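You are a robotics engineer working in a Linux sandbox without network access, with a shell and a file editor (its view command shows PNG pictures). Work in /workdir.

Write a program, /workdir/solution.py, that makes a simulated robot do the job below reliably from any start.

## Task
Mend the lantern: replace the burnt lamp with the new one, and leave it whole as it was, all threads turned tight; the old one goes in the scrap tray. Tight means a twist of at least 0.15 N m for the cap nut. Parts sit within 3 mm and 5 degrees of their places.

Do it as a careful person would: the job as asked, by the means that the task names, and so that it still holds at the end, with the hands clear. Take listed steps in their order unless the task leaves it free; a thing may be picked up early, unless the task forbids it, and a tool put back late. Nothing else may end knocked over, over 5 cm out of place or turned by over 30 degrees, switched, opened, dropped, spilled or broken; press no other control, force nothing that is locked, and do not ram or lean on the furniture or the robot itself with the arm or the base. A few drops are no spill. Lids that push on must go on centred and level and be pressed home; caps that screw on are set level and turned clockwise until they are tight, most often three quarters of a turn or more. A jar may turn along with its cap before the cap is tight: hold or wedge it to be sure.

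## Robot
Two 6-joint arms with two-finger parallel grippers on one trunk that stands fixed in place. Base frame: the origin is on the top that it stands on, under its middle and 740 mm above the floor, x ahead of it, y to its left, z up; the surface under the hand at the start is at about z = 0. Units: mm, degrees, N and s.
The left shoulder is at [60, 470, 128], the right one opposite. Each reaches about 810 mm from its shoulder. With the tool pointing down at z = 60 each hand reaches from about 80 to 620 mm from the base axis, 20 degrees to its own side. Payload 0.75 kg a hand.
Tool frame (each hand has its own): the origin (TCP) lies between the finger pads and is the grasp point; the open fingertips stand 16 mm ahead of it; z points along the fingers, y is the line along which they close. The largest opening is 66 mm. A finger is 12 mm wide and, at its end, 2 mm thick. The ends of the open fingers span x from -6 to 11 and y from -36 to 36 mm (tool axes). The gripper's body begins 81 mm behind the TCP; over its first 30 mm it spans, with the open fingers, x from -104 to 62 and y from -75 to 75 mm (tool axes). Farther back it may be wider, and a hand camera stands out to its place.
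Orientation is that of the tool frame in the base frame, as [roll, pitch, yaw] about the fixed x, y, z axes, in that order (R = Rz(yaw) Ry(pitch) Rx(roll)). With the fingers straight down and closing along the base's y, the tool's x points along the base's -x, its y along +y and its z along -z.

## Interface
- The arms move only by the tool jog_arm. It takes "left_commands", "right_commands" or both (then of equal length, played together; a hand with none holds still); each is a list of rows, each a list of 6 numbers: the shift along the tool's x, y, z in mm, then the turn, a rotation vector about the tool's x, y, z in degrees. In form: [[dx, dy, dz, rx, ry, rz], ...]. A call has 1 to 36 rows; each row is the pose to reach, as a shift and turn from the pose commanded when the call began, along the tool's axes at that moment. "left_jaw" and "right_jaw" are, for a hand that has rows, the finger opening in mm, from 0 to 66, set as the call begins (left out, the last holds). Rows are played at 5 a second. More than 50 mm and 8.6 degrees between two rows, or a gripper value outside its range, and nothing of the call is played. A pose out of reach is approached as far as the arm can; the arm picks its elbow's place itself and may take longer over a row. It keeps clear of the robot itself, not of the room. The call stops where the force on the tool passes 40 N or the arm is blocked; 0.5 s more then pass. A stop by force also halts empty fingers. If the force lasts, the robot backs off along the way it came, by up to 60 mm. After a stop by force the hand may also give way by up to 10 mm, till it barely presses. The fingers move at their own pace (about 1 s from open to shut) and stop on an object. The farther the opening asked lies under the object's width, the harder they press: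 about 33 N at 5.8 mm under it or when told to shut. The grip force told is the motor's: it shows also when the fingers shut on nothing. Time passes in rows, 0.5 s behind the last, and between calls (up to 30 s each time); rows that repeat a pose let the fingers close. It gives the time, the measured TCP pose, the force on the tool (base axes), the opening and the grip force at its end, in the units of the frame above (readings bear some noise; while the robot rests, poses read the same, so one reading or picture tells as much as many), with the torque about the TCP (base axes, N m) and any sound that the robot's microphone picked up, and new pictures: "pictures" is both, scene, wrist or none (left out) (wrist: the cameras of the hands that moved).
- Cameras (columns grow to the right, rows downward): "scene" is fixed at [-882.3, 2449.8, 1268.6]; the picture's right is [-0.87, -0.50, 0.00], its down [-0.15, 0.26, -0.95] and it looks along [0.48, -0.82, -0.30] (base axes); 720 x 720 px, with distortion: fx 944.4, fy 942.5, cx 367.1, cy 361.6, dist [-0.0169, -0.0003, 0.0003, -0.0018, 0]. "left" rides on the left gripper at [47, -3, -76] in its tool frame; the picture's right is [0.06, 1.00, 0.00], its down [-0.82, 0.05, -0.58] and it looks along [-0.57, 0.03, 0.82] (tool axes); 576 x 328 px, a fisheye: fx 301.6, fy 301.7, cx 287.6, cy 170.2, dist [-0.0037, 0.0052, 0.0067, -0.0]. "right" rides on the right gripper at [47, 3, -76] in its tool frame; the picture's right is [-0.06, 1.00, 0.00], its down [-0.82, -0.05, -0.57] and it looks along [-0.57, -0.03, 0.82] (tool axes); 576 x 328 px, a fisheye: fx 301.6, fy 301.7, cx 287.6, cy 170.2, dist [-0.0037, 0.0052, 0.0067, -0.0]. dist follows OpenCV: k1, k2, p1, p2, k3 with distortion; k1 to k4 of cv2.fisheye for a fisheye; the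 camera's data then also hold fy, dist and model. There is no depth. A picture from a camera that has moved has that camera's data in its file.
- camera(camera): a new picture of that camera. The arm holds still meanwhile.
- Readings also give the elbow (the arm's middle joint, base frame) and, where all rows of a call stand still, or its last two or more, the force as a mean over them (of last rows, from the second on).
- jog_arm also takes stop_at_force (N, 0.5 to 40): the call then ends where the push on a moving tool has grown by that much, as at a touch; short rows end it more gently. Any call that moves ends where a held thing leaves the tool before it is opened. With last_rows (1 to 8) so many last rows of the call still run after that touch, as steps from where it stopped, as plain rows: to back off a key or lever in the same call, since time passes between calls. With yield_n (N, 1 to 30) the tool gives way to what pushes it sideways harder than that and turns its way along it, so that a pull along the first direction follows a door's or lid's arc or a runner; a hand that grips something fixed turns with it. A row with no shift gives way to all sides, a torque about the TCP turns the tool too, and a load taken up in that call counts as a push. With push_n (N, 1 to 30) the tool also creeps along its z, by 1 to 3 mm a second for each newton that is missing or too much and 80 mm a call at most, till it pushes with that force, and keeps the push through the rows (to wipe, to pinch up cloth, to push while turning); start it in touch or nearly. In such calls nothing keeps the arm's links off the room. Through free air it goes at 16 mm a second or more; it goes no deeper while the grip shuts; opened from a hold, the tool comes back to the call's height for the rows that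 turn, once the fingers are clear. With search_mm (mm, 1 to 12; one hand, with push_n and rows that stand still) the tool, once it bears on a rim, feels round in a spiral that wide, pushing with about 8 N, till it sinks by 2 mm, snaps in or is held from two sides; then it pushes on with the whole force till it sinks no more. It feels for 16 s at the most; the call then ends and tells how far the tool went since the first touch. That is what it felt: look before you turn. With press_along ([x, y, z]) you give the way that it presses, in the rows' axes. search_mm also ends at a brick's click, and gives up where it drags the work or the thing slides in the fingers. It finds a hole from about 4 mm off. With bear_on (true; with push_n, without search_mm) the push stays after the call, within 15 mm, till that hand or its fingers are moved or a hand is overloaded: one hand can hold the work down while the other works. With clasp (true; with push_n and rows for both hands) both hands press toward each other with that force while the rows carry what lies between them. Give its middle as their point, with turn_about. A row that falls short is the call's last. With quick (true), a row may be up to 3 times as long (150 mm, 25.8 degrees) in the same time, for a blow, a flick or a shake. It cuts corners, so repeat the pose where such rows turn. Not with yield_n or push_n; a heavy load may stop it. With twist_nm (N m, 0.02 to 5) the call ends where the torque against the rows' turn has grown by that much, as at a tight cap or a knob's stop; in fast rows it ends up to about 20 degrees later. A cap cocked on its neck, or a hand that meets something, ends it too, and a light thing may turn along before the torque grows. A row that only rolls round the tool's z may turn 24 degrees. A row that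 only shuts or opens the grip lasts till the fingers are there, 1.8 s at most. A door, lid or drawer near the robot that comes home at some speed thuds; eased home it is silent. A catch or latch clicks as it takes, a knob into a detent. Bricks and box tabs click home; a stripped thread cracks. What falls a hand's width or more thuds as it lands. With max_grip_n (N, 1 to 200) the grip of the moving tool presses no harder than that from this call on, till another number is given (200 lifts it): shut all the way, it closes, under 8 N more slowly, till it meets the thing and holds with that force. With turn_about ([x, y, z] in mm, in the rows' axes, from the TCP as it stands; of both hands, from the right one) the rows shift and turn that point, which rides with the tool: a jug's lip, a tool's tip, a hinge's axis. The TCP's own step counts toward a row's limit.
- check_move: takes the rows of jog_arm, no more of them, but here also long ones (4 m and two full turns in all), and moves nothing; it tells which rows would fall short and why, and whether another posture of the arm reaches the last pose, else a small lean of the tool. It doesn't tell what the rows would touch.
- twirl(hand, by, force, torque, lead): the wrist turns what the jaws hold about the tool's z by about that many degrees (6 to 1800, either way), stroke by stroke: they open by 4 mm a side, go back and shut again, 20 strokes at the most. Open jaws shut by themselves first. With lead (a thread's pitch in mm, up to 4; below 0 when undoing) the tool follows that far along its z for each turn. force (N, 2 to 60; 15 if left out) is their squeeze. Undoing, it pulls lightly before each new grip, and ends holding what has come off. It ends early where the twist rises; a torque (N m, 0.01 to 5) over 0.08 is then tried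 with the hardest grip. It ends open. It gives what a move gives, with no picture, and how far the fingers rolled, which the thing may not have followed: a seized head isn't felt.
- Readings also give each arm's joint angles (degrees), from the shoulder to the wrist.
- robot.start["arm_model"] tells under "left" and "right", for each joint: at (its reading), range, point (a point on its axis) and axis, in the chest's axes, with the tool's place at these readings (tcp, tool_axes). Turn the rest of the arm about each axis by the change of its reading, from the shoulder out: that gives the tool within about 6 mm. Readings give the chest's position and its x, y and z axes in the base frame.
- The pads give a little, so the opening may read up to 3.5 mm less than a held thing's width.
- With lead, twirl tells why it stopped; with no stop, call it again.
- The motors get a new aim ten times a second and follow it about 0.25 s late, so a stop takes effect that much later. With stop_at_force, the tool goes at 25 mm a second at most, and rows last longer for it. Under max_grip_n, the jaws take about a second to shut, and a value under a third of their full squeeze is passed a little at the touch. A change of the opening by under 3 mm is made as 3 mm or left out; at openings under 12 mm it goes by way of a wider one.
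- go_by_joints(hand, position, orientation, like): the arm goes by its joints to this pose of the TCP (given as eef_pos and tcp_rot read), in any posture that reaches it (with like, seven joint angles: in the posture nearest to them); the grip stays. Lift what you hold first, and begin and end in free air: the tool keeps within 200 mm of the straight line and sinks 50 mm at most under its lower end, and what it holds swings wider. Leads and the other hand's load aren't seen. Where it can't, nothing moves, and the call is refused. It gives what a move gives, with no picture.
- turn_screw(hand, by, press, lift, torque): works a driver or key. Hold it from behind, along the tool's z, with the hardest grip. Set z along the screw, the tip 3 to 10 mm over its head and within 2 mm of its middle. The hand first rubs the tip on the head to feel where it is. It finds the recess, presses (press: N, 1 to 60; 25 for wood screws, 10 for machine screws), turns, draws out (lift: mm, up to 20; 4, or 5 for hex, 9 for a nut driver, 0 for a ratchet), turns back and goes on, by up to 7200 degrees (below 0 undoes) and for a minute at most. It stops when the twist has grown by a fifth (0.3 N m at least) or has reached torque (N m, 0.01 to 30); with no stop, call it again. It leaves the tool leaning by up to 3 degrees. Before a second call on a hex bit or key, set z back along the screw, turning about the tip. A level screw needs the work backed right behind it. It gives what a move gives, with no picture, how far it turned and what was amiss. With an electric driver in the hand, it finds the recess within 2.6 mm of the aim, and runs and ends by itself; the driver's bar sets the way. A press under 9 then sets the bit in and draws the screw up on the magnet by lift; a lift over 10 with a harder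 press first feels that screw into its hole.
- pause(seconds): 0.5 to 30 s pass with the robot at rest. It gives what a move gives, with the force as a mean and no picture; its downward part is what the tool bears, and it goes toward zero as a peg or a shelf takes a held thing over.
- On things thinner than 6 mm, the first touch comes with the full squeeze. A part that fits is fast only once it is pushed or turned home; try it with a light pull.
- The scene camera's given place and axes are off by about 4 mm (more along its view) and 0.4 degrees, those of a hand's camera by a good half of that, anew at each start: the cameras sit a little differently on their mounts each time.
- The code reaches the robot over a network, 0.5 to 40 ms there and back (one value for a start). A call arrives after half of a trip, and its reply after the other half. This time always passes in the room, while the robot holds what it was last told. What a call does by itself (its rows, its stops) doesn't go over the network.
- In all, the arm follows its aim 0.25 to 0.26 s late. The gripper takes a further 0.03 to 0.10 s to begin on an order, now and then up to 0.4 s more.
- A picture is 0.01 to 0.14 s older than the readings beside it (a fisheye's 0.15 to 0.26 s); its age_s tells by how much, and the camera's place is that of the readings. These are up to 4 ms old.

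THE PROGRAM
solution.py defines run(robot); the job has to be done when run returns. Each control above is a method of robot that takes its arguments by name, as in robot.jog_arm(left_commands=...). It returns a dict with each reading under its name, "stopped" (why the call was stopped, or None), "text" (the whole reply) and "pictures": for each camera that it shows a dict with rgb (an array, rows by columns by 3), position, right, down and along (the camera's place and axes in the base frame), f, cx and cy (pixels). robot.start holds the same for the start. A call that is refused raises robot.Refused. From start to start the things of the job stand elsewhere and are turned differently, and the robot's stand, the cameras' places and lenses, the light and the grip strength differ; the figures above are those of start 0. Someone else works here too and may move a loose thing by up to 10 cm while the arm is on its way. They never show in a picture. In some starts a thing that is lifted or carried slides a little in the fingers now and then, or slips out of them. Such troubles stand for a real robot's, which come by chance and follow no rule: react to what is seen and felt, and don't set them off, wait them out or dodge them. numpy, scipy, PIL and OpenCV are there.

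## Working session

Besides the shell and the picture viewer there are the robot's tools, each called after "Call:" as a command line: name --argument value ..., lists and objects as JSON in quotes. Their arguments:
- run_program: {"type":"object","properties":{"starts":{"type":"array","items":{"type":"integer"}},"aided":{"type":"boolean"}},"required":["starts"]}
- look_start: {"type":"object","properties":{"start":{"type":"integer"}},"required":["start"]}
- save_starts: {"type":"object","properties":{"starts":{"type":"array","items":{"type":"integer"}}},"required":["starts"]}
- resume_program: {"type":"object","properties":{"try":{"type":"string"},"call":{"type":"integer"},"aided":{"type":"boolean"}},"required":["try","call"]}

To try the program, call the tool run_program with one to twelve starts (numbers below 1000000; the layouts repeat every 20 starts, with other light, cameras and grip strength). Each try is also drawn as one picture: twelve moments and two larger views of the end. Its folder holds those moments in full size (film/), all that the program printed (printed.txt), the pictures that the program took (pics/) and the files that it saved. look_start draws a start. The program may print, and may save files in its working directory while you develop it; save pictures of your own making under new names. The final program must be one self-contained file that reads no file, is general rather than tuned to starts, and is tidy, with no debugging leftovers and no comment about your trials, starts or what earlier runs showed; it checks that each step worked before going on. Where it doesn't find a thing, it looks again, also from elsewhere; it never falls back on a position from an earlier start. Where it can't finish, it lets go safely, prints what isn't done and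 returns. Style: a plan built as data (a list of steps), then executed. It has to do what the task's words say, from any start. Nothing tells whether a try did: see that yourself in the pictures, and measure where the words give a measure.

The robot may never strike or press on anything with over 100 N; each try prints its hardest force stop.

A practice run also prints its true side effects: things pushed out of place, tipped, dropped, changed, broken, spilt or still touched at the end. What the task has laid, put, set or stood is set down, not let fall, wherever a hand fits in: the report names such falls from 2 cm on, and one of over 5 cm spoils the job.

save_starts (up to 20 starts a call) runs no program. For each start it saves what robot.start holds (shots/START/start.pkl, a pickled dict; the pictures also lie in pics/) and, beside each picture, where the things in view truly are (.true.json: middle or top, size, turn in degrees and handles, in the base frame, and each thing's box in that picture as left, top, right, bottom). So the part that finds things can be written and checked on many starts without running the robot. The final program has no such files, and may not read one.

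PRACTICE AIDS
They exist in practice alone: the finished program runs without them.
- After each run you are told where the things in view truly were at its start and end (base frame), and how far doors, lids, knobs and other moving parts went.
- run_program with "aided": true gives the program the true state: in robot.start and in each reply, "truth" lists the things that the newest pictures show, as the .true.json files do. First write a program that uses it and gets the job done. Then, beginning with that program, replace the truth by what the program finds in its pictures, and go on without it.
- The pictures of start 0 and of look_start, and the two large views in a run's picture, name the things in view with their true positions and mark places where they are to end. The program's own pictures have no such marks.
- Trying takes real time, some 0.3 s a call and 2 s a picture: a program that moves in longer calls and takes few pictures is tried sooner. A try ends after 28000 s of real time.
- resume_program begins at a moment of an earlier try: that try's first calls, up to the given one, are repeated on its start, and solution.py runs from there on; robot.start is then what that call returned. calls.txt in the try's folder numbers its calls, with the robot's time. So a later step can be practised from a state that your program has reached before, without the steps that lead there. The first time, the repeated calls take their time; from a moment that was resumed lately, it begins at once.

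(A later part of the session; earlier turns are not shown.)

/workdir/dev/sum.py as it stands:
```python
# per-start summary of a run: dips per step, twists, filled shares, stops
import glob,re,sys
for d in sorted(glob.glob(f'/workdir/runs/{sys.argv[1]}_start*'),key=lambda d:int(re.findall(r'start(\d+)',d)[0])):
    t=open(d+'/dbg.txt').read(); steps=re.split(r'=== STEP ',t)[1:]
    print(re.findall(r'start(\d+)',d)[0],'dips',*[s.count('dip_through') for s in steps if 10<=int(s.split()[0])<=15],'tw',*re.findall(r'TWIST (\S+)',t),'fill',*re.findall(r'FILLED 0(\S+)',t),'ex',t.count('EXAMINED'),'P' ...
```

Call:
run_program --starts '[32,33,34,35,36,37,38,39,40,41]' --aided true

```text
start 32: the program ran to its end; ended at 2067 s after 1427 calls; force stops 0; side effects: none; picture: runs/029_start32/film.png
truly, at the start (base frame, mm): louvre ring middle [290.0, 110.0, 65.0], turned -90.0 degrees; louvre ring middle [290.0, 110.0, 93.0], turned -90.0 degrees; lantern hood middle [290.0, 110.0, 126.0], turned -90.0 degrees; new lamp middle [235.0, -15.0, 51.0], turned -90.0 degrees; cap nut middle [290.0, 158.0, 126.0], turned -90.0 degrees; cap nut middle [290.0, 62.0, 126.0], turned -90.0 degrees; scrap tray top [265.0, -150.0, 18.0], turned -90.0 degrees; scrap tray middle [265.0, -150.0, 28.0], turned -90.0 degrees; lantern base middle [290.0, 110.0, 70.0], turned -90.0 degrees; lantern repair board middle [350.0, 110.0, 13.0], turned -90.0 degrees; lantern leaflet middle [620.0, 110.0, 133.0], turned -90.0 degrees
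truly, at the end (base frame, mm): louvre ring middle [289.0, 110.0, 65.0], turned -90.0 degrees; louvre ring middle [289.0, 110.0, 93.0], turned -90.0 degrees; lantern hood middle [289.0, 110.0, 126.0], turned -90.0 degrees; cap nut middle [289.0, 159.0, 126.0], turned 5.0 degrees; cap nut middle [289.0, 63.0, 126.0], turned -135.0 degrees; burnt lamp middle [266.0, -160.0, 30.0], turned -151.0 degrees; scrap tray top [265.0, -150.0, 18.0], turned -90.0 degrees; lantern base middle [289.0, 111.0, 70.0], turned -90.0 degrees; scrap tray middle [265.0, -150.0, 28.0], turned -90.0 degrees; lantern repair board middle [350.0, 110.0, 13.0], turned -90.0 degrees; lantern leaflet middle [620.0, 110.0, 133.0], turned -90.0 degrees
push the new lamp in: the new lamp does not go down
push the new lamp in: the new lamp does not go down
push the new lamp in: the new lamp does not go down
push the new lamp in: the new lamp does not snap in
put the upper ring back: the fingers missed the upper ring
done

start 33: the program ran to its end; ended at 1479 s after 1019 calls; force stops 0; side effects: none; picture: runs/029_start33/film.png
truly, at the start (base frame, mm): louvre ring middle [290.0, 110.0, 65.0], turned -90.0 degrees; louvre ring middle [290.0, 110.0, 93.0], turned -90.0 degrees; lantern hood middle [290.0, 110.0, 126.0], turned -90.0 degrees; new lamp middle [235.0, -15.0, 51.0], turned -90.0 degrees; cap nut middle [290.0, 158.0, 126.0], turned -90.0 degrees; cap nut middle [290.0, 62.0, 126.0], turned -90.0 degrees; scrap tray top [265.0, -150.0, 18.0], turned -90.0 degrees; scrap tray middle [265.0, -150.0, 28.0], turned -90.0 degrees; lantern base middle [290.0, 110.0, 70.0], turned -90.0 degrees; lantern repair board middle [350.0, 110.0, 13.0], turned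 -90.0 degrees; lantern leaflet middle [620.0, 110.0, 133.0], turned -90.0 degrees
truly, at the end (base frame, mm): louvre ring middle [290.0, 111.0, 65.0], turned -90.0 degrees; louvre ring middle [290.0, 110.0, 93.0], turned -90.0 degrees; lantern hood middle [289.0, 111.0, 126.0], turned -91.0 degrees; cap nut middle [289.0, 159.0, 126.0], turned -128.0 degrees; cap nut middle [289.0, 63.0, 126.0], turned -148.0 degrees; burnt lamp middle [269.0, -158.0, 30.0], turned -148.0 degrees; scrap tray top [265.0, -150.0, 18.0], turned -90.0 degrees; lantern base middle [289.0, 111.0, 70.0], turned -90.0 degrees; scrap tray middle [265.0, -150.0, 28.0], turned -90.0 degrees; lantern repair board middle [350.0, 110.0, 13.0], turned -90.0 degrees; lantern leaflet middle [620.0, 110.0, 133.0], turned -90.0 degrees
done

start 34: the program ran to its end; ended at 1479 s after 1026 calls; force stops 0; side effects: none; picture: runs/029_start34/film.png
truly, at the start (base frame, mm): louvre ring middle [290.0, 110.0, 65.0], turned -90.0 degrees; louvre ring middle [290.0, 110.0, 93.0], turned -90.0 degrees; lantern hood middle [290.0, 110.0, 126.0], turned -90.0 degrees; new lamp middle [235.0, -15.0, 51.0], turned -90.0 degrees; cap nut middle [290.0, 158.0, 126.0], turned -90.0 degrees; cap nut middle [290.0, 62.0, 126.0], turned -90.0 degrees; scrap tray top [265.0, -150.0, 18.0], turned -90.0 degrees; scrap tray middle [265.0, -150.0, 28.0], turned -90.0 degrees; lantern base middle [290.0, 110.0, 70.0], turned -90.0 degrees; lantern repair board middle [350.0, 110.0, 13.0], turned -90.0 degrees; lantern leaflet middle [620.0, 110.0, 133.0], turned -90.0 degrees
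truly, at the end (base frame, mm): louvre ring middle [290.0, 111.0, 65.0], turned -90.0 degrees; louvre ring middle [290.0, 110.0, 93.0], turned -90.0 degrees; lantern hood middle [289.0, 111.0, 126.0], turned -90.0 degrees; cap nut middle [289.0, 159.0, 126.0], turned -100.0 degrees; cap nut middle [289.0, 63.0, 126.0], turned -135.0 degrees; burnt lamp middle [273.0, -158.0, 30.0], turned -150.0 degrees; scrap tray top [265.0, -150.0, 18.0], turned -90.0 degrees; lantern base middle [289.0, 111.0, 70.0], turned -90.0 degrees; scrap tray middle [265.0, -150.0, 28.0], turned -90.0 degrees; lantern repair board middle [350.0, 110.0, 13.0], turned -90.0 degrees; lantern leaflet middle [620.0, 110.0, 133.0], turned -90.0 degrees
screw the left nut tight: the left nut has been moved
screw the left nut tight: the hand has no room there
screw the left nut tight: the left nut has been moved
screw the left nut tight: the left nut has been moved
done

start 35: the program ran to its end; ended at 1460 s after 981 calls; force stops 0; side effects: none; picture: runs/029_start35/film.png
truly, at the start (base frame, mm): louvre ring middle [290.0, 110.0, 65.0], turned -90.0 degrees; louvre ring middle [290.0, 110.0, 93.0], turned -90.0 degrees; lantern hood middle [290.0, 110.0, 126.0], turned -90.0 degrees; new lamp middle [235.0, -15.0, 51.0], turned -90.0 degrees; cap nut middle [290.0, 158.0, 126.0], turned -90.0 degrees; cap nut middle [290.0, 62.0, 126.0], turned -90.0 degrees; scrap tray top [265.0, -150.0, 18.0], turned -90.0 degrees; scrap tray middle [265.0, -150.0, 28.0], turned -90.0 degrees; lantern base middle [290.0, 110.0, 70.0], turned -90.0 degrees; lantern repair board middle [350.0, 110.0, 13.0], turned -90.0 degrees; lantern leaflet middle [620.0, 110.0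, 133.0], turned -90.0 degrees
truly, at the end (base frame, mm): louvre ring middle [290.0, 111.0, 65.0], turned -90.0 degrees; louvre ring middle [289.0, 111.0, 93.0], turned -90.0 degrees; lantern hood middle [289.0, 111.0, 126.0], turned -89.0 degrees; cap nut middle [289.0, 159.0, 126.0], turned -113.0 degrees; cap nut middle [289.0, 63.0, 126.0], turned -138.0 degrees; burnt lamp middle [268.0, -161.0, 30.0], turned -150.0 degrees; scrap tray top [265.0, -150.0, 18.0], turned -90.0 degrees; lantern base middle [289.0, 111.0, 70.0], turned -90.0 degrees; scrap tray middle [265.0, -150.0, 28.0], turned -90.0 degrees; lantern repair board middle [350.0, 110.0, 13.0], turned -90.0 degrees; lantern leaflet middle [620.0, 110.0, 133.0], turned -90.0 degrees
done

start 36: the program ran to its end; ended at 1607 s after 1085 calls; force stops 0; side effects: none; picture: runs/029_start36/film.png
truly, at the start (base frame, mm): louvre ring middle [290.0, 110.0, 65.0], turned -90.0 degrees; louvre ring middle [290.0, 110.0, 93.0], turned -90.0 degrees; lantern hood middle [290.0, 110.0, 126.0], turned -90.0 degrees; new lamp middle [235.0, -15.0, 51.0], turned -90.0 degrees; cap nut middle [290.0, 158.0, 126.0], turned -90.0 degrees; cap nut middle [290.0, 62.0, 126.0], turned -90.0 degrees; scrap tray top [265.0, -150.0, 18.0], turned -90.0 degrees; lantern base middle [290.0, 110.0, 70.0], turned -90.0 degrees; scrap tray middle [265.0, -150.0, 28.0], turned -90.0 degrees; lantern repair board middle [350.0, 110.0, 13.0], turned -90.0 degrees; lantern leaflet middle [620.0, 110.0, 133.0], turned -90.0 degrees
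truly, at the end (base frame, mm): louvre ring middle [289.0, 110.0, 65.0], turned -90.0 degrees; louvre ring middle [289.0, 110.0, 93.0], turned -90.0 degrees; lantern hood middle [289.0, 111.0, 126.0], turned -90.0 degrees; cap nut middle [289.0, 159.0, 126.0], turned -52.0 degrees; cap nut middle [289.0, 63.0, 126.0], turned -139.0 degrees; burnt lamp middle [271.0, -157.0, 30.0], turned -150.0 degrees; scrap tray top [265.0, -150.0, 18.0], turned -90.0 degrees; lantern base middle [289.0, 111.0, 70.0], turned -90.0 degrees; scrap tray middle [265.0, -150.0, 28.0], turned -90.0 degrees; lantern repair board middle [350.0, 110.0, 13.0], turned -90.0 degrees
push the new lamp in: the new lamp does not stand up
done

start 37: the program ran to its end; ended at 1628 s after 1103 calls; force stops 0; side effects: none; picture: runs/029_start37/film.png
truly, at the start (base frame, mm): louvre ring middle [290.0, 110.0, 65.0], turned -90.0 degrees; louvre ring middle [290.0, 110.0, 93.0], turned -90.0 degrees; lantern hood middle [290.0, 110.0, 126.0], turned -90.0 degrees; new lamp middle [235.0, -15.0, 51.0], turned -90.0 degrees; cap nut middle [290.0, 158.0, 126.0], turned -90.0 degrees; cap nut middle [290.0, 62.0, 126.0], turned -90.0 degrees; scrap tray top [265.0, -150.0, 18.0], turned -90.0 degrees; lantern base middle [290.0, 110.0, 70.0], turned -90.0 degrees; scrap tray middle [265.0, -150.0, 28.0], turned -90.0 degrees; lantern repair board middle [350.0, 110.0, 13.0], turned -90.0 degrees; lantern leaflet middle [620.0, 110.0, 133.0], turned -90.0 degrees
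truly, at the end (base frame, mm): louvre ring middle [289.0, 111.0, 65.0], turned -90.0 degrees; louvre ring middle [290.0, 111.0, 93.0], turned -90.0 degrees; lantern hood middle [289.0, 111.0, 126.0], turned -90.0 degrees; cap nut middle [289.0, 159.0, 126.0], turned 40.0 degrees; cap nut middle [289.0, 63.0, 126.0], turned -136.0 degrees; burnt lamp middle [268.0, -159.0, 30.0], turned -148.0 degrees; scrap tray top [265.0, -150.0, 18.0], turned -90.0 degrees; lantern base middle [289.0, 111.0, 70.0], turned -90.0 degrees; scrap tray middle [265.0, -150.0, 28.0], turned -90.0 degrees; lantern repair board middle [350.0, 110.0, 13.0], turned -90.0 degrees
put the upper ring back: the left arm stopped: stopped in row 9 (left hand): the force on the tool changed by as much as was asked; the commanded pose now lies on the row's line, as far along as the tool got
done

start 38: the program ran to its end; ended at 1727 s after 1201 calls; force stops 0; side effects: none; picture: runs/029_start38/film.png
truly, at the start (base frame, mm): louvre ring middle [290.0, 110.0, 65.0], turned -90.0 degrees; louvre ring middle [290.0, 110.0, 93.0], turned -90.0 degrees; lantern hood middle [290.0, 110.0, 126.0], turned -90.0 degrees; new lamp middle [235.0, -15.0, 51.0], turned -90.0 degrees; cap nut middle [290.0, 158.0, 126.0], turned -90.0 degrees; cap nut middle [290.0, 62.0, 126.0], turned -90.0 degrees; scrap tray top [265.0, -150.0, 18.0], turned -90.0 degrees; scrap tray middle [265.0, -150.0, 28.0], turned -90.0 degrees; lantern base middle [290.0, 110.0, 70.0], turned -90.0 degrees; lantern repair board middle [350.0, 110.0, 13.0], turned -90.0 degrees; lantern leaflet middle [620.0, 110.0, 133.0], turned -90.0 degrees
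truly, at the end (base frame, mm): louvre ring middle [290.0, 111.0, 65.0], turned -90.0 degrees; louvre ring middle [289.0, 111.0, 93.0], turned -90.0 degrees; lantern hood middle [289.0, 112.0, 126.0], turned -90.0 degrees; cap nut middle [289.0, 159.0, 126.0], turned -145.0 degrees; cap nut middle [289.0, 63.0, 126.0], turned -141.0 degrees; burnt lamp middle [267.0, -156.0, 30.0], turned -148.0 degrees; scrap tray top [265.0, -150.0, 18.0], turned -90.0 degrees; lantern base middle [289.0, 111.0, 70.0], turned -90.0 degrees; scrap tray middle [265.0, -150.0, 28.0], turned -90.0 degrees; lantern repair board middle [350.0, 110.0, 13.0], turned -90.0 degrees; lantern leaflet middle [620.0, 110.0, 133.0], turned -90.0 degrees
put the tube back: the left arm stopped: out of reach
put the tube back: the left arm stopped: out of reach
put the upper ring back: the upper ring does not go onto the tube
screw the left nut tight: the hand has no room there
done

start 39: the program ran to its end; ended at 1992 s after 1356 calls; force stops 1, the hardest at 40 N; side effects: none; picture: runs/029_start39/film.png
truly, at the start (base frame, mm): louvre ring middle [290.0, 110.0, 65.0], turned -90.0 degrees; louvre ring middle [290.0, 110.0, 93.0], turned -90.0 degrees; lantern hood middle [290.0, 110.0, 126.0], turned -90.0 degrees; new lamp middle [235.0, -15.0, 51.0], turned -90.0 degrees; cap nut middle [290.0, 158.0, 126.0], turned -90.0 degrees; cap nut middle [290.0, 62.0, 126.0], turned -90.0 degrees; scrap tray top [265.0, -150.0, 18.0], turned -90.0 degrees; lantern base middle [290.0, 110.0, 70.0], turned -90.0 degrees; scrap tray middle [265.0, -150.0, 28.0], turned -90.0 degrees; lantern repair board middle [350.0, 110.0, 13.0], turned -90.0 degrees;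 lantern leaflet middle [620.0, 110.0, 133.0], turned -90.0 degrees
truly, at the end (base frame, mm): louvre ring middle [289.0, 111.0, 65.0], turned -90.0 degrees; louvre ring middle [290.0, 111.0, 93.0], turned -90.0 degrees; lantern hood middle [289.0, 111.0, 126.0], turned -91.0 degrees; cap nut middle [289.0, 159.0, 126.0], turned -143.0 degrees; cap nut middle [289.0, 63.0, 126.0], turned -136.0 degrees; burnt lamp middle [268.0, -158.0, 30.0], turned -149.0 degrees; scrap tray top [265.0, -150.0, 18.0], turned -90.0 degrees; lantern base middle [289.0, 111.0, 70.0], turned -90.0 degrees; scrap tray middle [265.0, -150.0, 28.0], turned -90.0 degrees; lantern repair board middle [350.0, 110.0, 13.0], turned -90.0 degrees
push the new lamp in: the new lamp has been moved
push the new lamp in: the new lamp has been moved
push the new lamp in: the new lamp does not snap in
put the tube back: the left arm stopped: stopped in row 3 (left hand): the force on the tool passed its limit at 40 N (the readings are from after the stop); the commanded pose is now the measured one
done

start 40: the program ran to its end; ended at 2249 s after 1658 calls; force stops 0; side effects: ln louvre1 is still touched; picture: runs/029_start40/film.png
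truly, at the start (base frame, mm): louvre ring middle [290.0, 110.0, 65.0], turned -90.0 degrees; louvre ring middle [290.0, 110.0, 93.0], turned -90.0 degrees; lantern hood middle [290.0, 110.0, 126.0], turned -90.0 degrees; new lamp middle [235.0, -15.0, 51.0], turned -90.0 degrees; cap nut middle [290.0, 158.0, 126.0], turned -90.0 degrees; cap nut middle [290.0, 62.0, 126.0], turned -90.0 degrees; scrap tray top [148.0, -47.0, 13.0], turned 82.0 degrees; lantern base middle [290.0, 110.0, 70.0], turned -90.0 degrees; lantern repair board middle [350.0, 110.0, 13.0], turned -90.0 degrees; lantern leaflet middle [624.0, 51.0, 133.0], turned -89.0 degrees; scrap tray middle [146.0, -47.0, 23.0], turned 82.0 degrees
truly, at the end (base frame, mm): lens tube middle [292.0, 107.0, 88.0], turned -60.0 degrees; louvre ring middle [289.0, 109.0, 67.0], turned -90.0 degrees; louvre ring middle [291.0, 111.0, 131.0], turned -88.0 degrees; lantern hood middle [400.0, 449.0, 39.0], turned -150.0 degrees; new lamp middle [289.0, 110.0, 65.0], turned 13.0 degrees; cap nut middle [234.0, 248.0, 25.0], turned -164.0 degrees; cap nut middle [234.0, 305.0, 25.0], turned -125.0 degrees; burnt lamp middle [101.0, -61.0, 18.0], turned -7.0 degrees; scrap tray top [144.0, -47.0, 12.0], turned 84.0 degrees; lantern base middle [289.0, 110.0, 70.0], turned -90.0 degrees; lantern repair board middle [350.0, 110.0, 13.0], turned -90.0 degrees; scrap tray middle [143.0, -47.0, 22.0], turned 84.0 degrees; lantern leaflet middle [624.0, 51.0, 133.0], turned -89.0 degrees
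put the upper ring back: the upper ring does not go onto the base
put the upper ring back: the upper ring does not go onto the base
put the upper ring back: the upper ring does not go onto the base
put the upper ring back: the upper ring does not go onto the base
put the upper ring back: the upper ring does not go onto the tube
Not done from 12

start 41: the program ran to its end; ended at 1364 s after 937 calls; force stops 0; side effects: none; picture: runs/029_start41/film.png
truly, at the start (base frame, mm): louvre ring middle [290.0, 110.0, 65.0], turned -90.0 degrees; louvre ring middle [290.0, 110.0, 93.0], turned -90.0 degrees; lantern hood middle [290.0, 110.0, 126.0], turned -90.0 degrees; new lamp middle [235.0, -15.0, 51.0], turned -90.0 degrees; cap nut middle [290.0, 158.0, 126.0], turned -90.0 degrees; cap nut middle [290.0, 62.0, 126.0], turned -90.0 degrees; scrap tray top [221.0, -114.0, 18.0], turned 80.0 degrees; scrap tray middle [221.0, -114.0, 28.0], turned 80.0 degrees; lantern base middle [290.0, 110.0, 70.0], turned -90.0 degrees; lantern repair board middle [350.0, 110.0, 13.0], turned -90.0 degrees; lantern leaflet middle [620.0, 110.0, 133.0], turned -90.0 degrees
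truly, at the end (base frame, mm): louvre ring middle [290.0, 111.0, 65.0], turned -90.0 degrees; louvre ring middle [290.0, 110.0, 93.0], turned -90.0 degrees; lantern hood middle [289.0, 111.0, 126.0], turned -90.0 degrees; cap nut middle [290.0, 159.0, 126.0], turned -146.0 degrees; cap nut middle [289.0, 63.0, 126.0], turned -157.0 degrees; burnt lamp middle [223.0, -124.0, 30.0], turned -165.0 degrees; scrap tray top [221.0, -114.0, 18.0], turned 80.0 degrees; lantern base middle [289.0, 111.0, 70.0], turned -90.0 degrees; lantern repair board middle [350.0, 110.0, 13.0], turned -90.0 degrees; scrap tray middle [221.0, -114.0, 28.0], turned 80.0 degrees; lantern leaflet middle [620.0, 110.0, 133.0], turned -90.0 degrees
done
```

```bash
cd /workdir; python3 dev/sum.py 029; awk '/=== STEP 11/,/=== STEP 12/' runs/029_start40/dbg.txt | tail -22 | cut -c1-130;  awk '/=== STEP 12/,/=== END/' runs/029_start40/dbg.txt | grep -E "upper ring|dip|PRINT|grip l" | awk 'NR<34' | cut -c1-130
```

```text
32 dips 15 2 2 2 1 1 tw 0.29 0.29 fill .000 .132 .130 ex 5 P 5 heard pop snap
33 dips 1 2 4 1 1 1 tw 0.29 0.28 fill .000 .135 .133 ex 3 P 0 heard pop snap
34 dips 1 3 2 1 1 1 tw 0.29 0.29 fill .000 .133 .130 ex 6 P 4 heard pop snap
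35 dips 1 2 3 1 1 1 tw 0.30 0.29 fill .000 .132 .132 ex 2 P 0 heard pop snap
36 dips 1 2 2 1 1 1 tw 0.33 0.32 fill .000 .129 .128 ex 3 P 1 heard pop snap
37 dips 1 2 4 1 1 1 tw 0.28 0.29 fill .000 .133 .132 ex 3 P 1 heard pop snap
38 dips 1 2 14 1 1 1 tw 0.36 0.33 fill .000 .134 .132 ex 2 P 4 heard pop snap
39 dips 4 3 2 1 1 1 tw 0.32 0.30 fill .000 .136 .135 ex 6 P 4 heard pop snap
40 dips 1 4 60 tw fill .000 .144 ex 5 P 5 heard pop snap
41 dips 1 4 2 1 1 1 tw 0.34 0.29 fill .000 .171 .163 ex 2 P 0 heard pop snap
#681 look 193 l [ 0. -0. -0.  0.  0.  0.] 
#681       tube 0.19 [ 1.7 10.1 59.  -0.1 -8.9 -0.4] TRUE-me [ 1.4 -5.6 16. ] tilt 8
#681 look 194 l [-0.  0. -0. -0. -0. -0.] 
#681       tube 0.17 [ 2.7 -4.4 59.1 -0.2  6.2  0.6] TRUE-me [ 0.4 -0.4 15.6] tilt 8
#681 look 195 l [ 0. -0.  0.  0.  0.  0.] 
#681       tube 0.31 [ 0.6  3.1 55.7  1.3 -0.5  0.1] TRUE-me [ 1.6 -3.8 18.8] tilt 8
#681    grip [  3.1  -1.9  -2.6  -0.3   3.4 -90.1]
#682 travel l t 1034.4 [  4.1  -0.6 122.2   3.5  -0.7 -90. ] F [2.3, -9.0, 1.4] Tz 0.03 w 42.6 29.0 q6 -38
#694 settle 12 [-1.2 -0.9 -2.2 -0.2 -0.4 -0. ]
#695 dip_through l t 1052.1 [  2.1  -0.1 113.3   3.9  -1.2 -90.1] F [-2.0, 2.9, 0.8] Tz -0.02 w 42.4 28.3 q6 -38
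#696 travel l t 1053.9 [  2.4  -0.3 105.8   3.4  -0.6 -90. ] F [0.3, -1.6, 7.9] Tz 0.05 w 42.4 27.6 q6 -38
#697 ease_to l t 1055.0 [  2.4  -0.5 105.7   3.3  -0.5 -89.9] F [0.9, -3.0, 8.7] Tz 0.09 w 42.4 28.1 q6 -37
#698 ease_to l t 1056.1 [  2.4  -0.5 105.8   3.3  -0.5 -89.9] F [-1.8, 1.4, -1.6] Tz 0.04 w 42.4 28.1 q6 -37
#699 grip l t 1057.4 [  2.9  -0.5 106.1   3.1  -0.5 -89.9] F [-0.3, 0.0, -0.7] Tz 0.02 w 53.4 0.1 q6 -37
#701 travel l t 1059.2 [  4.3  -0.2 136.3   2.7  -0.5 -89.9] F [-1.1, 1.5, -1.6] Tz 0.0 w 53.4 0.1 q6 -37
#702 travel l t 1060.8 [  3.3  18.6 162.4  -0.3   0.  -90.1] F [3.9, -5.7, -0.8] Tz -0.01 w 66.0 0.1 q6 -37
#704 look 196 l [ 0.1  0.1 -0.1 -0.1  0.   0. ] board 0.74
#704       base 0.82 [-0.7  1.3  0.2  0.2 -0.2 -0.1] TRUE-me [ 0.4 -0.1 -0.2] tilt 0
#704       lower ring 0.72 [ 0.3  0.5 45.   0.2  0.1  0. ] TRUE-me [-0.4  0.4  0.5] tilt 0
#704       new lamp 0.81 [-0.5  1.  33.6  0.   0.   0. ] TRUE-me [ 0.5  0.  -0.1] tilt 0
#704       tube 0.45 [-0.4  1.9 41.2  1.5 -1.7  0.2] TRUE-me [ 0.5 -1.9 15.4] tilt 6
#704 === STEP 12 put the upper ring back real 1662 cpu 59
#704 === STEP 12 put the upper ring back real 1662 cpu 59
#711       upper ring 0.90 [109.7 184.4  13.9   0.3   0.1   0.5] TRUE-me [ 0.2 -0.4 -0.4] tilt 0
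#711       upper ring 0.90 [109.7 184.4  13.8   0.3   0.1   0.5] TRUE-me [ 0.2 -0.4 -0.3] tilt 0
#715       upper ring 0.90 [110.3 184.5  13.8   0.2   0.1   0.5] TRUE-me [-0.3 -0.5 -0.2] tilt 0
#721 grip l t 1081.2 [110.9 182.5  50.5   0.2  -0.  -89.4] F [0.9, 1.0, 0.1] Tz -0.01 w 54.0 30.6 q6 -64
#724       upper ring 0.98 [111.1 185.7  64.1   0.4  -0.1   0.4] TRUE-me [-0.2 -0.6 -0.6] tilt 0
#724       upper ring 0.98 [111.1 185.7  64.1   0.4  -0.1   0.4] TRUE-me [-0.3 -0.7 -0.6] tilt 0
#728       upper ring 0.97 [  1.8   1.  126.5  -0.   -0.4   0. ] TRUE-me [ 0.2  0.1 -0. ] tilt 1
#728       upper ring 0.96 [  1.8   1.  126.5  -0.   -0.4   0. ] TRUE-me [ 0.2  0.1 -0. ] tilt 1
#742 dip_through l t 1109.6 [  0.6  -1.9 152.4  -0.1   0.  -89.9] F [-0.3, -0.3, 8.8] Tz 0.05 w 54.0 30.8 q6 -35
#745       upper ring 0.94 [ -1.1   1.9 116.8   0.1   0.2  -0.2] TRUE-me [ 0.1 -0.   0.7] tilt 0
#745       upper ring 0.94 [ -1.1   1.9 116.8   0.1   0.2  -0.2] TRUE-me [0.1 0.  0.7] tilt 0
#759 dip_through l t 1130.6 [  0.3  -3.  152.3   0.   -0.8 -89.8] F [1.1, -0.2, 10.1] Tz 0.02 w 54.0 30.6 q6 -35
#762       upper ring 0.97 [ -0.4   1.2 116.6   0.1  -0.2  -0. ] TRUE-me [-0.6 -0.2 -0.1] tilt 0
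#762       upper ring 0.97 [ -0.4   1.2 116.6   0.1  -0.2  -0. ] TRUE-me [-0.6 -0.2 -0.1] tilt 0
#764 dip_through l t 1135.8 [  0.4  -2.  151.7   0.1  -1.6 -89.6] F [-3.9, 6.8, 6.6] Tz 0.03 w 54.0 30.3 q6 -35
#767       upper ring 0.95 [ -1.5   1.9 116.8   0.4   1.6   0. ] TRUE-me [-0.6 -0.5 -0.3] tilt 2
#767       upper ring 0.95 [ -1.5   1.9 116.8   0.4   1.6   0. ] TRUE-me [-0.6 -0.4 -0.3] tilt 2
#780 dip_through l t 1155.6 [ -0.1  -2.1 152.1   0.2  -3.6 -89.9] F [-1.0, 3.0, 7.6] Tz 0.06 w 54.0 30.5 q6 -34
#783       upper ring 0.96 [ -0.9   2.8 119.4   0.3  -0.   -0.1] TRUE-me [-0.2  0.2  0.1] tilt 0
#783       upper ring 0.96 [ -0.9   2.8 119.4   0.3  -0.   -0.1] TRUE-me [-0.2  0.2  0.1] tilt 0
#793 dip_through l t 1171.5 [ -1.1  -2.1 152.2   0.   -4.3 -89.6] F [-3.4, 5.9, 9.1] Tz 0.08 w 54.0 30.9 q6 -34
#796       upper ring 0.94 [ -1.3   1.8 120.2   0.3  -0.5   0.3] TRUE-me [-0.8 -0.7  0.3] tilt 1
#796       upper ring 0.94 [ -1.3   1.8 120.2   0.3  -0.5   0.3] TRUE-me [-0.8 -0.7  0.3] tilt 1
#801 dip_through l t 1180.7 [ -0.5  -1.9 152.3   0.1  -4.1 -89.7] F [0.4, 0.6, 9.5] Tz 0.07 w 54.0 31.1 q6 -34
#804       upper ring 0.94 [ -1.7   3.4 117.9   0.2  -0.4  -0.1] TRUE-me [-0.4 -0.2 -0.4] tilt 0
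#804       upper ring 0.94 [ -1.7   3.4 117.9   0.2  -0.4  -0.1] TRUE-me [-0.4 -0.2 -0.4] tilt 0
#816 dip_through l t 1198.9 [ -0.3  -3.  151.9   0.3  -4.6 -89.8] F [-0.4, 3.1, 8.9] Tz 0.03 w 54.0 31.3 q6 -34
#819       upper ring 0.96 [ -2.5   1.1 117.3   0.4  -0.8  -0.4] TRUE-me [-0.6  0.1  0.2] tilt 1
#819       upper ring 0.96 [ -2.5   1.1 117.3   0.4  -0.8  -0.4] TRUE-me [-0.6  0.1  0.2] tilt 1
#830 dip_through l t 1216.0 [  0.3  -2.9 151.6   0.1  -4.4 -90. ] F [-4.5, 5.7, 7.5] Tz 0.01 w 54.0 30.4 q6 -34
#833       upper ring 0.95 [  2.    1.5 117.    0.1   0.9  -0. ] TRUE-me [-0.1  0.2  0.5] tilt 1
#833       upper ring 0.95 [  2.    1.5 117.    0.1   0.9  -0. ] TRUE-me [-0.1  0.2  0.5] tilt 1
```

```bash
cd /workdir && awk '/=== STEP 11/,/=== STEP 12/' runs/029_start40/dbg.txt | awk -F'[# ]' '$2>=625 && $2<=681' | grep -v " look " | cut -c1-125 | tail -42
```

```text
#625 travel l t 962.9 [142.   64.6  71.2   3.5  -0.5 -90.1] F [3.3, -2.2, -0.1] Tz 0.04 w 54.6 0.1 q6 -55
#626 settle 1 [ 0.6 -0.2  1.1 -0.1 -0.3 -0.1]
#627 grip l t 965.6 [141.9  64.7  72.7   3.6  -0.7 -90.1] F [4.2, -3.1, 2.1] Tz 0.01 w 43.2 30.9 q6 -55
#628 travel l t 969.3 [141.5  65.1 120.6   3.9  -1.  -90.3] F [4.9, -4.5, -0.2] Tz 0.03 w 43.2 30.2 q6 -55
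#630       tube 0.53 [138.4  68.5  56.    1.4  -0.2  -0.1] TRUE-me [1.7 1.6 5.5] tilt 1
#630       tube 0.41 [136.9  74.2  54.2   2.4 -10.3  -0.8] TRUE-me [2.7 2.1 7.9] tilt 1
#630       tube 0.46 [136.5  60.1  56.7   4.2   8.9   0.5] TRUE-me [1.9 4.4 5.3] tilt 1
#630       tube 0.28 [137.3  67.   49.4   2.7   2.2   0. ] TRUE-me [ 2.   1.6 12.2] tilt 1
#630    grip [  3.1  -1.7  -2.3  -0.7   2.6 -90.1]
#632 travel l t 973.8 [  2.8  -1.9 162.3   2.7  -1.3 -90.1] F [-2.2, 3.6, -3.2] Tz -0.01 w 43.2 31.6 q6 -37
#634       tube 0.66 [ 1.6  2.6 98.4 -0.1 -1.   0. ] TRUE-me [1.5 1.  5.1] tilt 1
#634    grip [  3.4  -1.5  -2.8  -0.3   2.9 -90.1]
#635 travel l t 976.1 [  2.5  -3.  149.8   2.6  -0.7 -89.9] F [2.4, -4.1, 1.0] Tz 0.04 w 43.2 31.4 q6 -37
#644 settle 9 [ 0.1  0.1 -1.9  0.  -0.3 -0. ]
#645 dip_through l t 989.7 [  1.6  -2.8 143.    3.1  -1.  -90.2] F [-3.5, 6.2, 1.7] Tz 0.03 w 43.2 30.6 q6 -37
#647       tube 0.65 [ 0.2  1.2 78.7 -0.3 -0.8 -0.1] TRUE-me [1.  1.3 4.8] tilt 1
#647    grip [  3.1  -1.9  -2.6  -0.3   3.4 -90.1]
#648 travel l t 992.5 [ -0.7 -10.4 136.7   2.3   1.7 -90.9] F [4.6, -10.1, 13.2] Tz 0.05 w 43.2 29.4 q6 -37
#660 settle 12 [2.  0.5 5.1 0.4 0.7 0. ]
#661 dip_through l t 1010.0 [  1.3  -4.7 127.1   3.    0.7 -90.2] F [-4.1, -1.7, 9.5] Tz 0.08 w 42.8 29.3 q6 -37
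#662 travel l t 1011.1 [  1.2  -4.  127.7   3.    0.2 -90.2] F [-1.8, -5.1, 1.1] Tz 0.01 w 42.8 29.6 q6 -37
#664       tube 0.24 [ 0.8 -0.7 62.5 -0.9 -0.8 -0. ] TRUE-me [ 0.8 -2.8 16. ] tilt 13
#664       tube 0.35 [-1.1  5.5 64.1  1.4 -8.5 -0.5] TRUE-me [ 1.3 -4.2 14.9] tilt 13
#664       tube 0.08 [ 0.2 -8.9 63.5 -0.3  8.2  0.4] TRUE-me [ 1.  -0.1 15.4] tilt 13
#664       tube 0.22 [ 0.8 -1.  59.  -1.   0.1 -0. ] TRUE-me [ 0.8 -3.1 19.5] tilt 13
#664    grip [  3.1  -1.9  -2.6  -0.3   3.4 -90.1]
#665 travel l t 1013.2 [  1.3  -3.9 127.9   3.1   0.2 -90.1] F [-2.4, -4.1, 2.1] Tz 0.0 w 42.8 29.2 q6 -37
#677 settle 12 [ 2.  -0.1  4.2  0.4  0.5 -0.3]
#678 dip_through l t 1031.0 [  2.7  -3.8 119.1   3.4  -0.4 -90.2] F [-7.4, 4.6, 2.6] Tz 0.11 w 42.8 28.9 q6 -38
#679 travel l t 1032.3 [  3.9  -0.7 123.4   3.5  -0.8 -90. ] F [3.0, -7.5, 0.5] Tz 0.01 w 42.6 29.0 q6 -38
#681       tube 0.30 [ 0.9  3.  58.8  0.8 -0.   0.1] TRUE-me [ 1.6 -4.  15.7] tilt 8
#681       tube 0.19 [ 1.7 10.1 59.  -0.1 -8.9 -0.4] TRUE-me [ 1.4 -5.6 16. ] tilt 8
#681       tube 0.17 [ 2.7 -4.4 59.1 -0.2  6.2  0.6] TRUE-me [ 0.4 -0.4 15.6] tilt 8
#681       tube 0.31 [ 0.6  3.1 55.7  1.3 -0.5  0.1] TRUE-me [ 1.6 -3.8 18.8] tilt 8
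#681    grip [  3.1  -1.9  -2.6  -0.3   3.4 -90.1]
```

```bash
cd /workdir && awk '/=== STEP 11/,/=== STEP 12/' runs/029_start40/dbg.txt | awk -F'[# ]' '$2>=585 && $2<=625' | grep -E "tube|EXAM|GUESS|grip l" | cut -c1-115 | tail -32; grep -h "EXAMINED\|LAID" runs/029*/dbg.txt | grep EXAM | cut -c1-120
```

```text
#587 grip l t 901.4 [-65.9 261.2  45.3 -29.6 -17.7  31.5] F [-1.4, 2.0, 1.2] Tz 0.1 w 41.6 31.1 q6 125
#590       tube 0.89 [ -19.8  289.3   89.   -59.1  -30.9 -149.1] TRUE-me [ 0.3 -0.   0. ] tilt 90
#596       tube 0.52 [139.6  70.6  34.6   0.7  -0.1 -45.1] TRUE-me [-0.  -0.5 -0.1] tilt 1
#596       tube 0.32 [144.6  66.3  35.7  -5.4   5.  -45. ] TRUE-me [-1.3  0.6 -0.9] tilt 1
#596       tube 0.24 [136.2  75.3  34.7   4.8  -5.5 -45.2] TRUE-me [ 0.8 -1.9  0.1] tilt 1
#596       tube 0.52 [139.7  70.4  34.5   0.6  -0.1 -45.1] TRUE-me [-0.1 -0.4  0. ] tilt 1
#599 grip l t 923.6 [134.7  76.9  67.1 -35.4  35.4 135.2] F [-0.4, 0.1, 1.3] Tz 0.03 w 52.6 0.1 q6 25
#607       tube 0.44 [141.5  69.3  14.    0.1   0.  -45. ] TRUE-me [-0.6 -0.3  0.5] tilt 0
#611 GUESSES [141.   68.5  14.    0.    0.   -0. ]
#615       tube 0.53 [141.4  69.4  14.1   0.2   0.    0. ] TRUE-me [-0.5 -0.4  0.4] tilt 0
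#615       tube 0.62 [138.9  76.6   9.1   1.9  -6.5  -0.1] TRUE-me [ 0.9 -3.5  5.6] tilt 0
#615       tube 0.24 [141.7  37.1  35.9   0.4 -89.6  90.4] TRUE-me [-0.5 -3.6 14.1] tilt 0
#615       tube 0.28 [142.1  39.5  34.4  -1.5  81.5  91.5] TRUE-me [-0.2 -5.6 10.5] tilt 0
#615       tube 0.23 [133.6  37.5  35.9 -12.5 -77.5  77.5] TRUE-me [-0.3 -3.2 14.2] tilt 0
#615       tube 0.23 [135.3  38.9  37.7  10.6  79.3  79.4] TRUE-me [-0.8 -4.8 11.6] tilt 0
#615       tube 0.23 [146.5  37.5  35.8  13.1 -76.9 103.1] TRUE-me [ 2.5 -3.1 14.2] tilt 0
#615       tube 0.24 [144.1  39.4  34.6  -8.8  78.2  99. ] TRUE-me [ 2.4 -5.2 10.6] tilt 0
#615       tube 0.19 [129.7  40.2  35.9 -28.8 -61.2  61.2] TRUE-me [-5.8 -2.4 14.2] tilt 0
#615       tube 0.22 [130.2  41.3  37.3  28.6  61.3  61.4] TRUE-me [-6.2 -3.4 12.1] tilt 0
#615       tube 0.18 [150.1  38.1  35.9  30.3 -59.7 120.3] TRUE-me [ 8.8  0.2 14.2] tilt 0
#615       tube 0.20 [149.   40.4  36.2 -26.7  62.8 116.8] TRUE-me [ 7.9 -3.  10.7] tilt 0
#619       tube 0.48 [141.4  69.2  14.1   0.2   0.1   0. ] TRUE-me [-0.5 -0.2  0.4] tilt 0
#619       tube 0.63 [139.4  70.4   5.3   3.5  -0.1  -0. ] TRUE-me [-0.6 -1.3  9.3] tilt 0
#619       tube 0.00 [141.7  37.1  35.9   1.7 -88.3  91.7] TRUE-me [ 0.4 -3.5 14.1] tilt 0
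#619       tube 0.00 [133.6  37.5  35.9 -12.4 -77.6  77.6] TRUE-me [-0.2 -3.2 14.2] tilt 0
#619       tube 0.02 [146.5  37.5  35.8  14.6 -75.4 104.6] TRUE-me [ 3.5 -2.8 14.2] tilt 0
#619       tube 0.03 [130.1  39.9  35.9 -36.2 -53.8  53.8] TRUE-me [-10.1   0.4  14.2] tilt 0
#619       tube 0.01 [149.9  38.3  35.9  31.1 -58.9 121.1] TRUE-me [ 9.5  0.4 14.2] tilt 0
#619 EXAMINED tube [139.4  70.4   5.3   3.5  -0.1  -0. ] TRUE-me [-0.6 -1.3  9.3] tilt 0
#623       tube 0.49 [137.7  67.9   5.2   3.4  -0.5  -0. ] TRUE-me [1.1 1.4 9.3] tilt 0
#399 EXAMINED new lamp None 
#411 EXAMINED new lamp [ -19.5 -179.6   25.3   86.3    3.7    3.7] TRUE-me [ 6.   0.5 -0.5] tilt 90
#836 EXAMINED new lamp [148.8 105.4  25.3   0.3  89.7 -90.3] TRUE-me [0.4 0.1 0.8] tilt 90
#995 EXAMINED upper ring [ 40.4 166.3  13.8   0.1   0.1   1.9] TRUE-me [ 0.5 -0.4 -0.3] tilt 0
#1148 EXAMINED left nut [-17.5 197.2  25.   35.8 -54.2 -54.2] TRUE-me [-0.1 -0.1 -1. ] tilt 90
#390 EXAMINED new lamp None 
#402 EXAMINED new lamp [  55.3 -136.5   25.4  -70.5  -19.5 -160.5] TRUE-me [-1.7 -1.  -0.6] tilt 90
#717 EXAMINED left nut [-22.6 170.   25.   67.2 -22.8 -22.8] TRUE-me [ 0.3 -0.7 -1. ] tilt 90
#409 EXAMINED tube [ 32.  208.3  35.7 -37.3  52.7 127.3] TRUE-me [-0.5 -0.5  0.1] tilt 90
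#655 EXAMINED left nut [-80.3  85.4  14.   -0.1  -0.2   0. ] TRUE-me [ 0.4 -1.4 -1.2] tilt 90
#682 EXAMINED left nut [-65.1  84.2  25.  -80.4   9.6 170.4] TRUE-me [-3.8 -2.1 -1.1] tilt 90
#706 EXAMINED left nut [-80.2  85.7  14.   -0.1  -0.   -0. ] TRUE-me [ 0.2 -1.7 -1.2] tilt 90
#735 EXAMINED left nut [-80.8  85.8  14.   -0.1  -0.1   0. ] TRUE-me [ 0.8 -1.8 -1.2] tilt 90
#763 EXAMINED left nut [-84.9  74.8  24.9 -25.6 -64.4  64.4] TRUE-me [ 0.  -0.9 -0.9] tilt 90
#449 EXAMINED tube [  1.2 247.8  35.8  67.4 -22.6 157.4] TRUE-me [-0.4  0.6  0.5] tilt 90
#711 EXAMINED left nut [-14.5 203.6  24.9 -25.1 -64.9  64.9] TRUE-me [-0.3 -0.7 -0.9] tilt 90
#408 EXAMINED new lamp None 
#420 EXAMINED new lamp [ -8.9 -99.7  25.3  40.  -50.  -50. ] TRUE-me [-0.4 -0.2  0.7] tilt 90
#801 EXAMINED left nut [ -10.4  230.8   24.9  -38.9  -51.1 -128.9] TRUE-me [ 0.4 -0.1 -0.9] tilt 90
#424 EXAMINED new lamp None 
#436 EXAMINED new lamp [  32.9 -102.4   25.3  -24.9  -65.1 -114.9] TRUE-me [-0.6 -0.1  0.7] tilt 90
#823 EXAMINED left nut [-46.9 213.3  24.9  82.    8.    8. ] TRUE-me [-0.2  0.1 -1. ] tilt 90
#477 EXAMINED tube [ -25.4  338.8   35.7   41.    49.  -131. ] TRUE-me [0.7 0.  1. ] tilt 90
#932 EXAMINED left nut [-27.9  91.4  25.    3.7 -86.3  93.7] TRUE-me [-0.3 -0.6 -0.9] tilt 90
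#393 EXAMINED new lamp None 
#405 EXAMINED new lamp [ -14.  -132.9   25.4   76.1  -13.9  -13.9] TRUE-me [ 5.4 -1.6  0.4] tilt 90
#687 EXAMINED new lamp [142.3 107.1  25.3   3.2 -86.8 -86.8] TRUE-me [-0.1 -0.6  0.6] tilt 90
#833 EXAMINED tube [-42.2 220.1  35.7 -62.7 -27.3  27.3] TRUE-me [-0.4 -0.4  0.7] tilt 90
#875 EXAMINED tube [171.   48.7   7.6   2.4  -5.7  -0.1] TRUE-me [-0.5 -5.2  7.1] tilt 180
#938 EXAMINED tube [ -0.3 279.9  14.3   0.2   0.1   0. ] TRUE-me [ 0.2 -1.   0.2] tilt 180
#427 EXAMINED new lamp None 
#435 EXAMINED new lamp None 
#443 EXAMINED new lamp [  -4.4 -195.7   25.4   51.2   38.8   38.8] TRUE-me [ 0.9 -0.1  0.4] tilt 90
#576 EXAMINED tube [ -19.2  288.8   35.7   58.4   31.6 -148.4] TRUE-me [-0.6 -1.2  0.8] tilt 90
#619 EXAMINED tube [139.4  70.4   5.3   3.5  -0.1  -0. ] TRUE-me [-0.6 -1.3  9.3] tilt 0
#439 EXAMINED tube [-39.  227.5  35.7   8.5 -81.5  98.5] TRUE-me [-0.8 -0.6  0.5] tilt 90
#683 EXAMINED left nut [  0.6 160.3  25.   79.9 -10.1 -10.1] TRUE-me [ 0.4 -0.3 -1. ] tilt 90
```

```bash
cd /workdir && f(){ grep "^#$2 look" runs/029_start$1/dbg.txt | tail -1 | awk '{print $3}'; }; python3 dev/v.py raw 1.5 029/40:$(f 40 607):tube 029/40:$(f 40 704):tube 029/34:$(f 34 655):"left nut" 029/32:$(f 32 411):"new lamp"; for s in 32 33 34 35 36 37 38 39 40 41; do echo -n "$s: "; awk '/=== STEP 8/,/=== STEP 9/' runs/029_start$s/dbg.txt | grep "  tube" | awk '{printf "%s ",$3}'; echo -n " | seated: "; awk '/=== STEP 11/,/=== STEP 12/' runs/029_start$s/dbg.txt | grep "  tube" | tail -1 | awk '{print $3}'; done; for d in runs/028_*; do awk '/=== STEP 11/,/=== STEP 12/' $d/dbg.txt | grep "  tube" | sed -n '1p;$p' | awk '{printf "%s ",$3}'; echo -n "| "; done
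```

```text
32: 0.90 0.87 0.60 0.28 0.35 0.44 0.57  | seated: 0.78
33: 0.98 0.87 0.69 0.63  | seated: 0.88
34: 0.92 0.84 0.55 0.23 0.29 0.43 0.58  | seated: 0.92
35: 0.84 0.85 0.56 0.35 0.43 0.46 0.54  | seated: 0.74
36: 0.78 0.87 0.54 0.28 0.32 0.52 0.60  | seated: 0.83
37: 0.92 0.82 0.68 0.59  | seated: 0.80
38: 0.95 0.88 0.68 0.68  | seated: 0.88
39: 0.76 0.85 0.47 0.30 0.30 0.47 0.49  | seated: 0.66
40: 0.92 0.83 0.61 0.35 0.33 0.54 0.58  | seated: 0.45
41: 0.94 0.85 0.63 0.61  | seated: 0.93
0.62 0.82 | 0.60 0.69 | 0.56 0.72 | 0.59 0.68 | 0.61 0.72 | 0.49 0.77 | 0.61 0.68 | 0.58 0.74 | 0.65 0.85 | 0.58 0.67 | 0.62 0.75 | 0.63 0.84 | 
```

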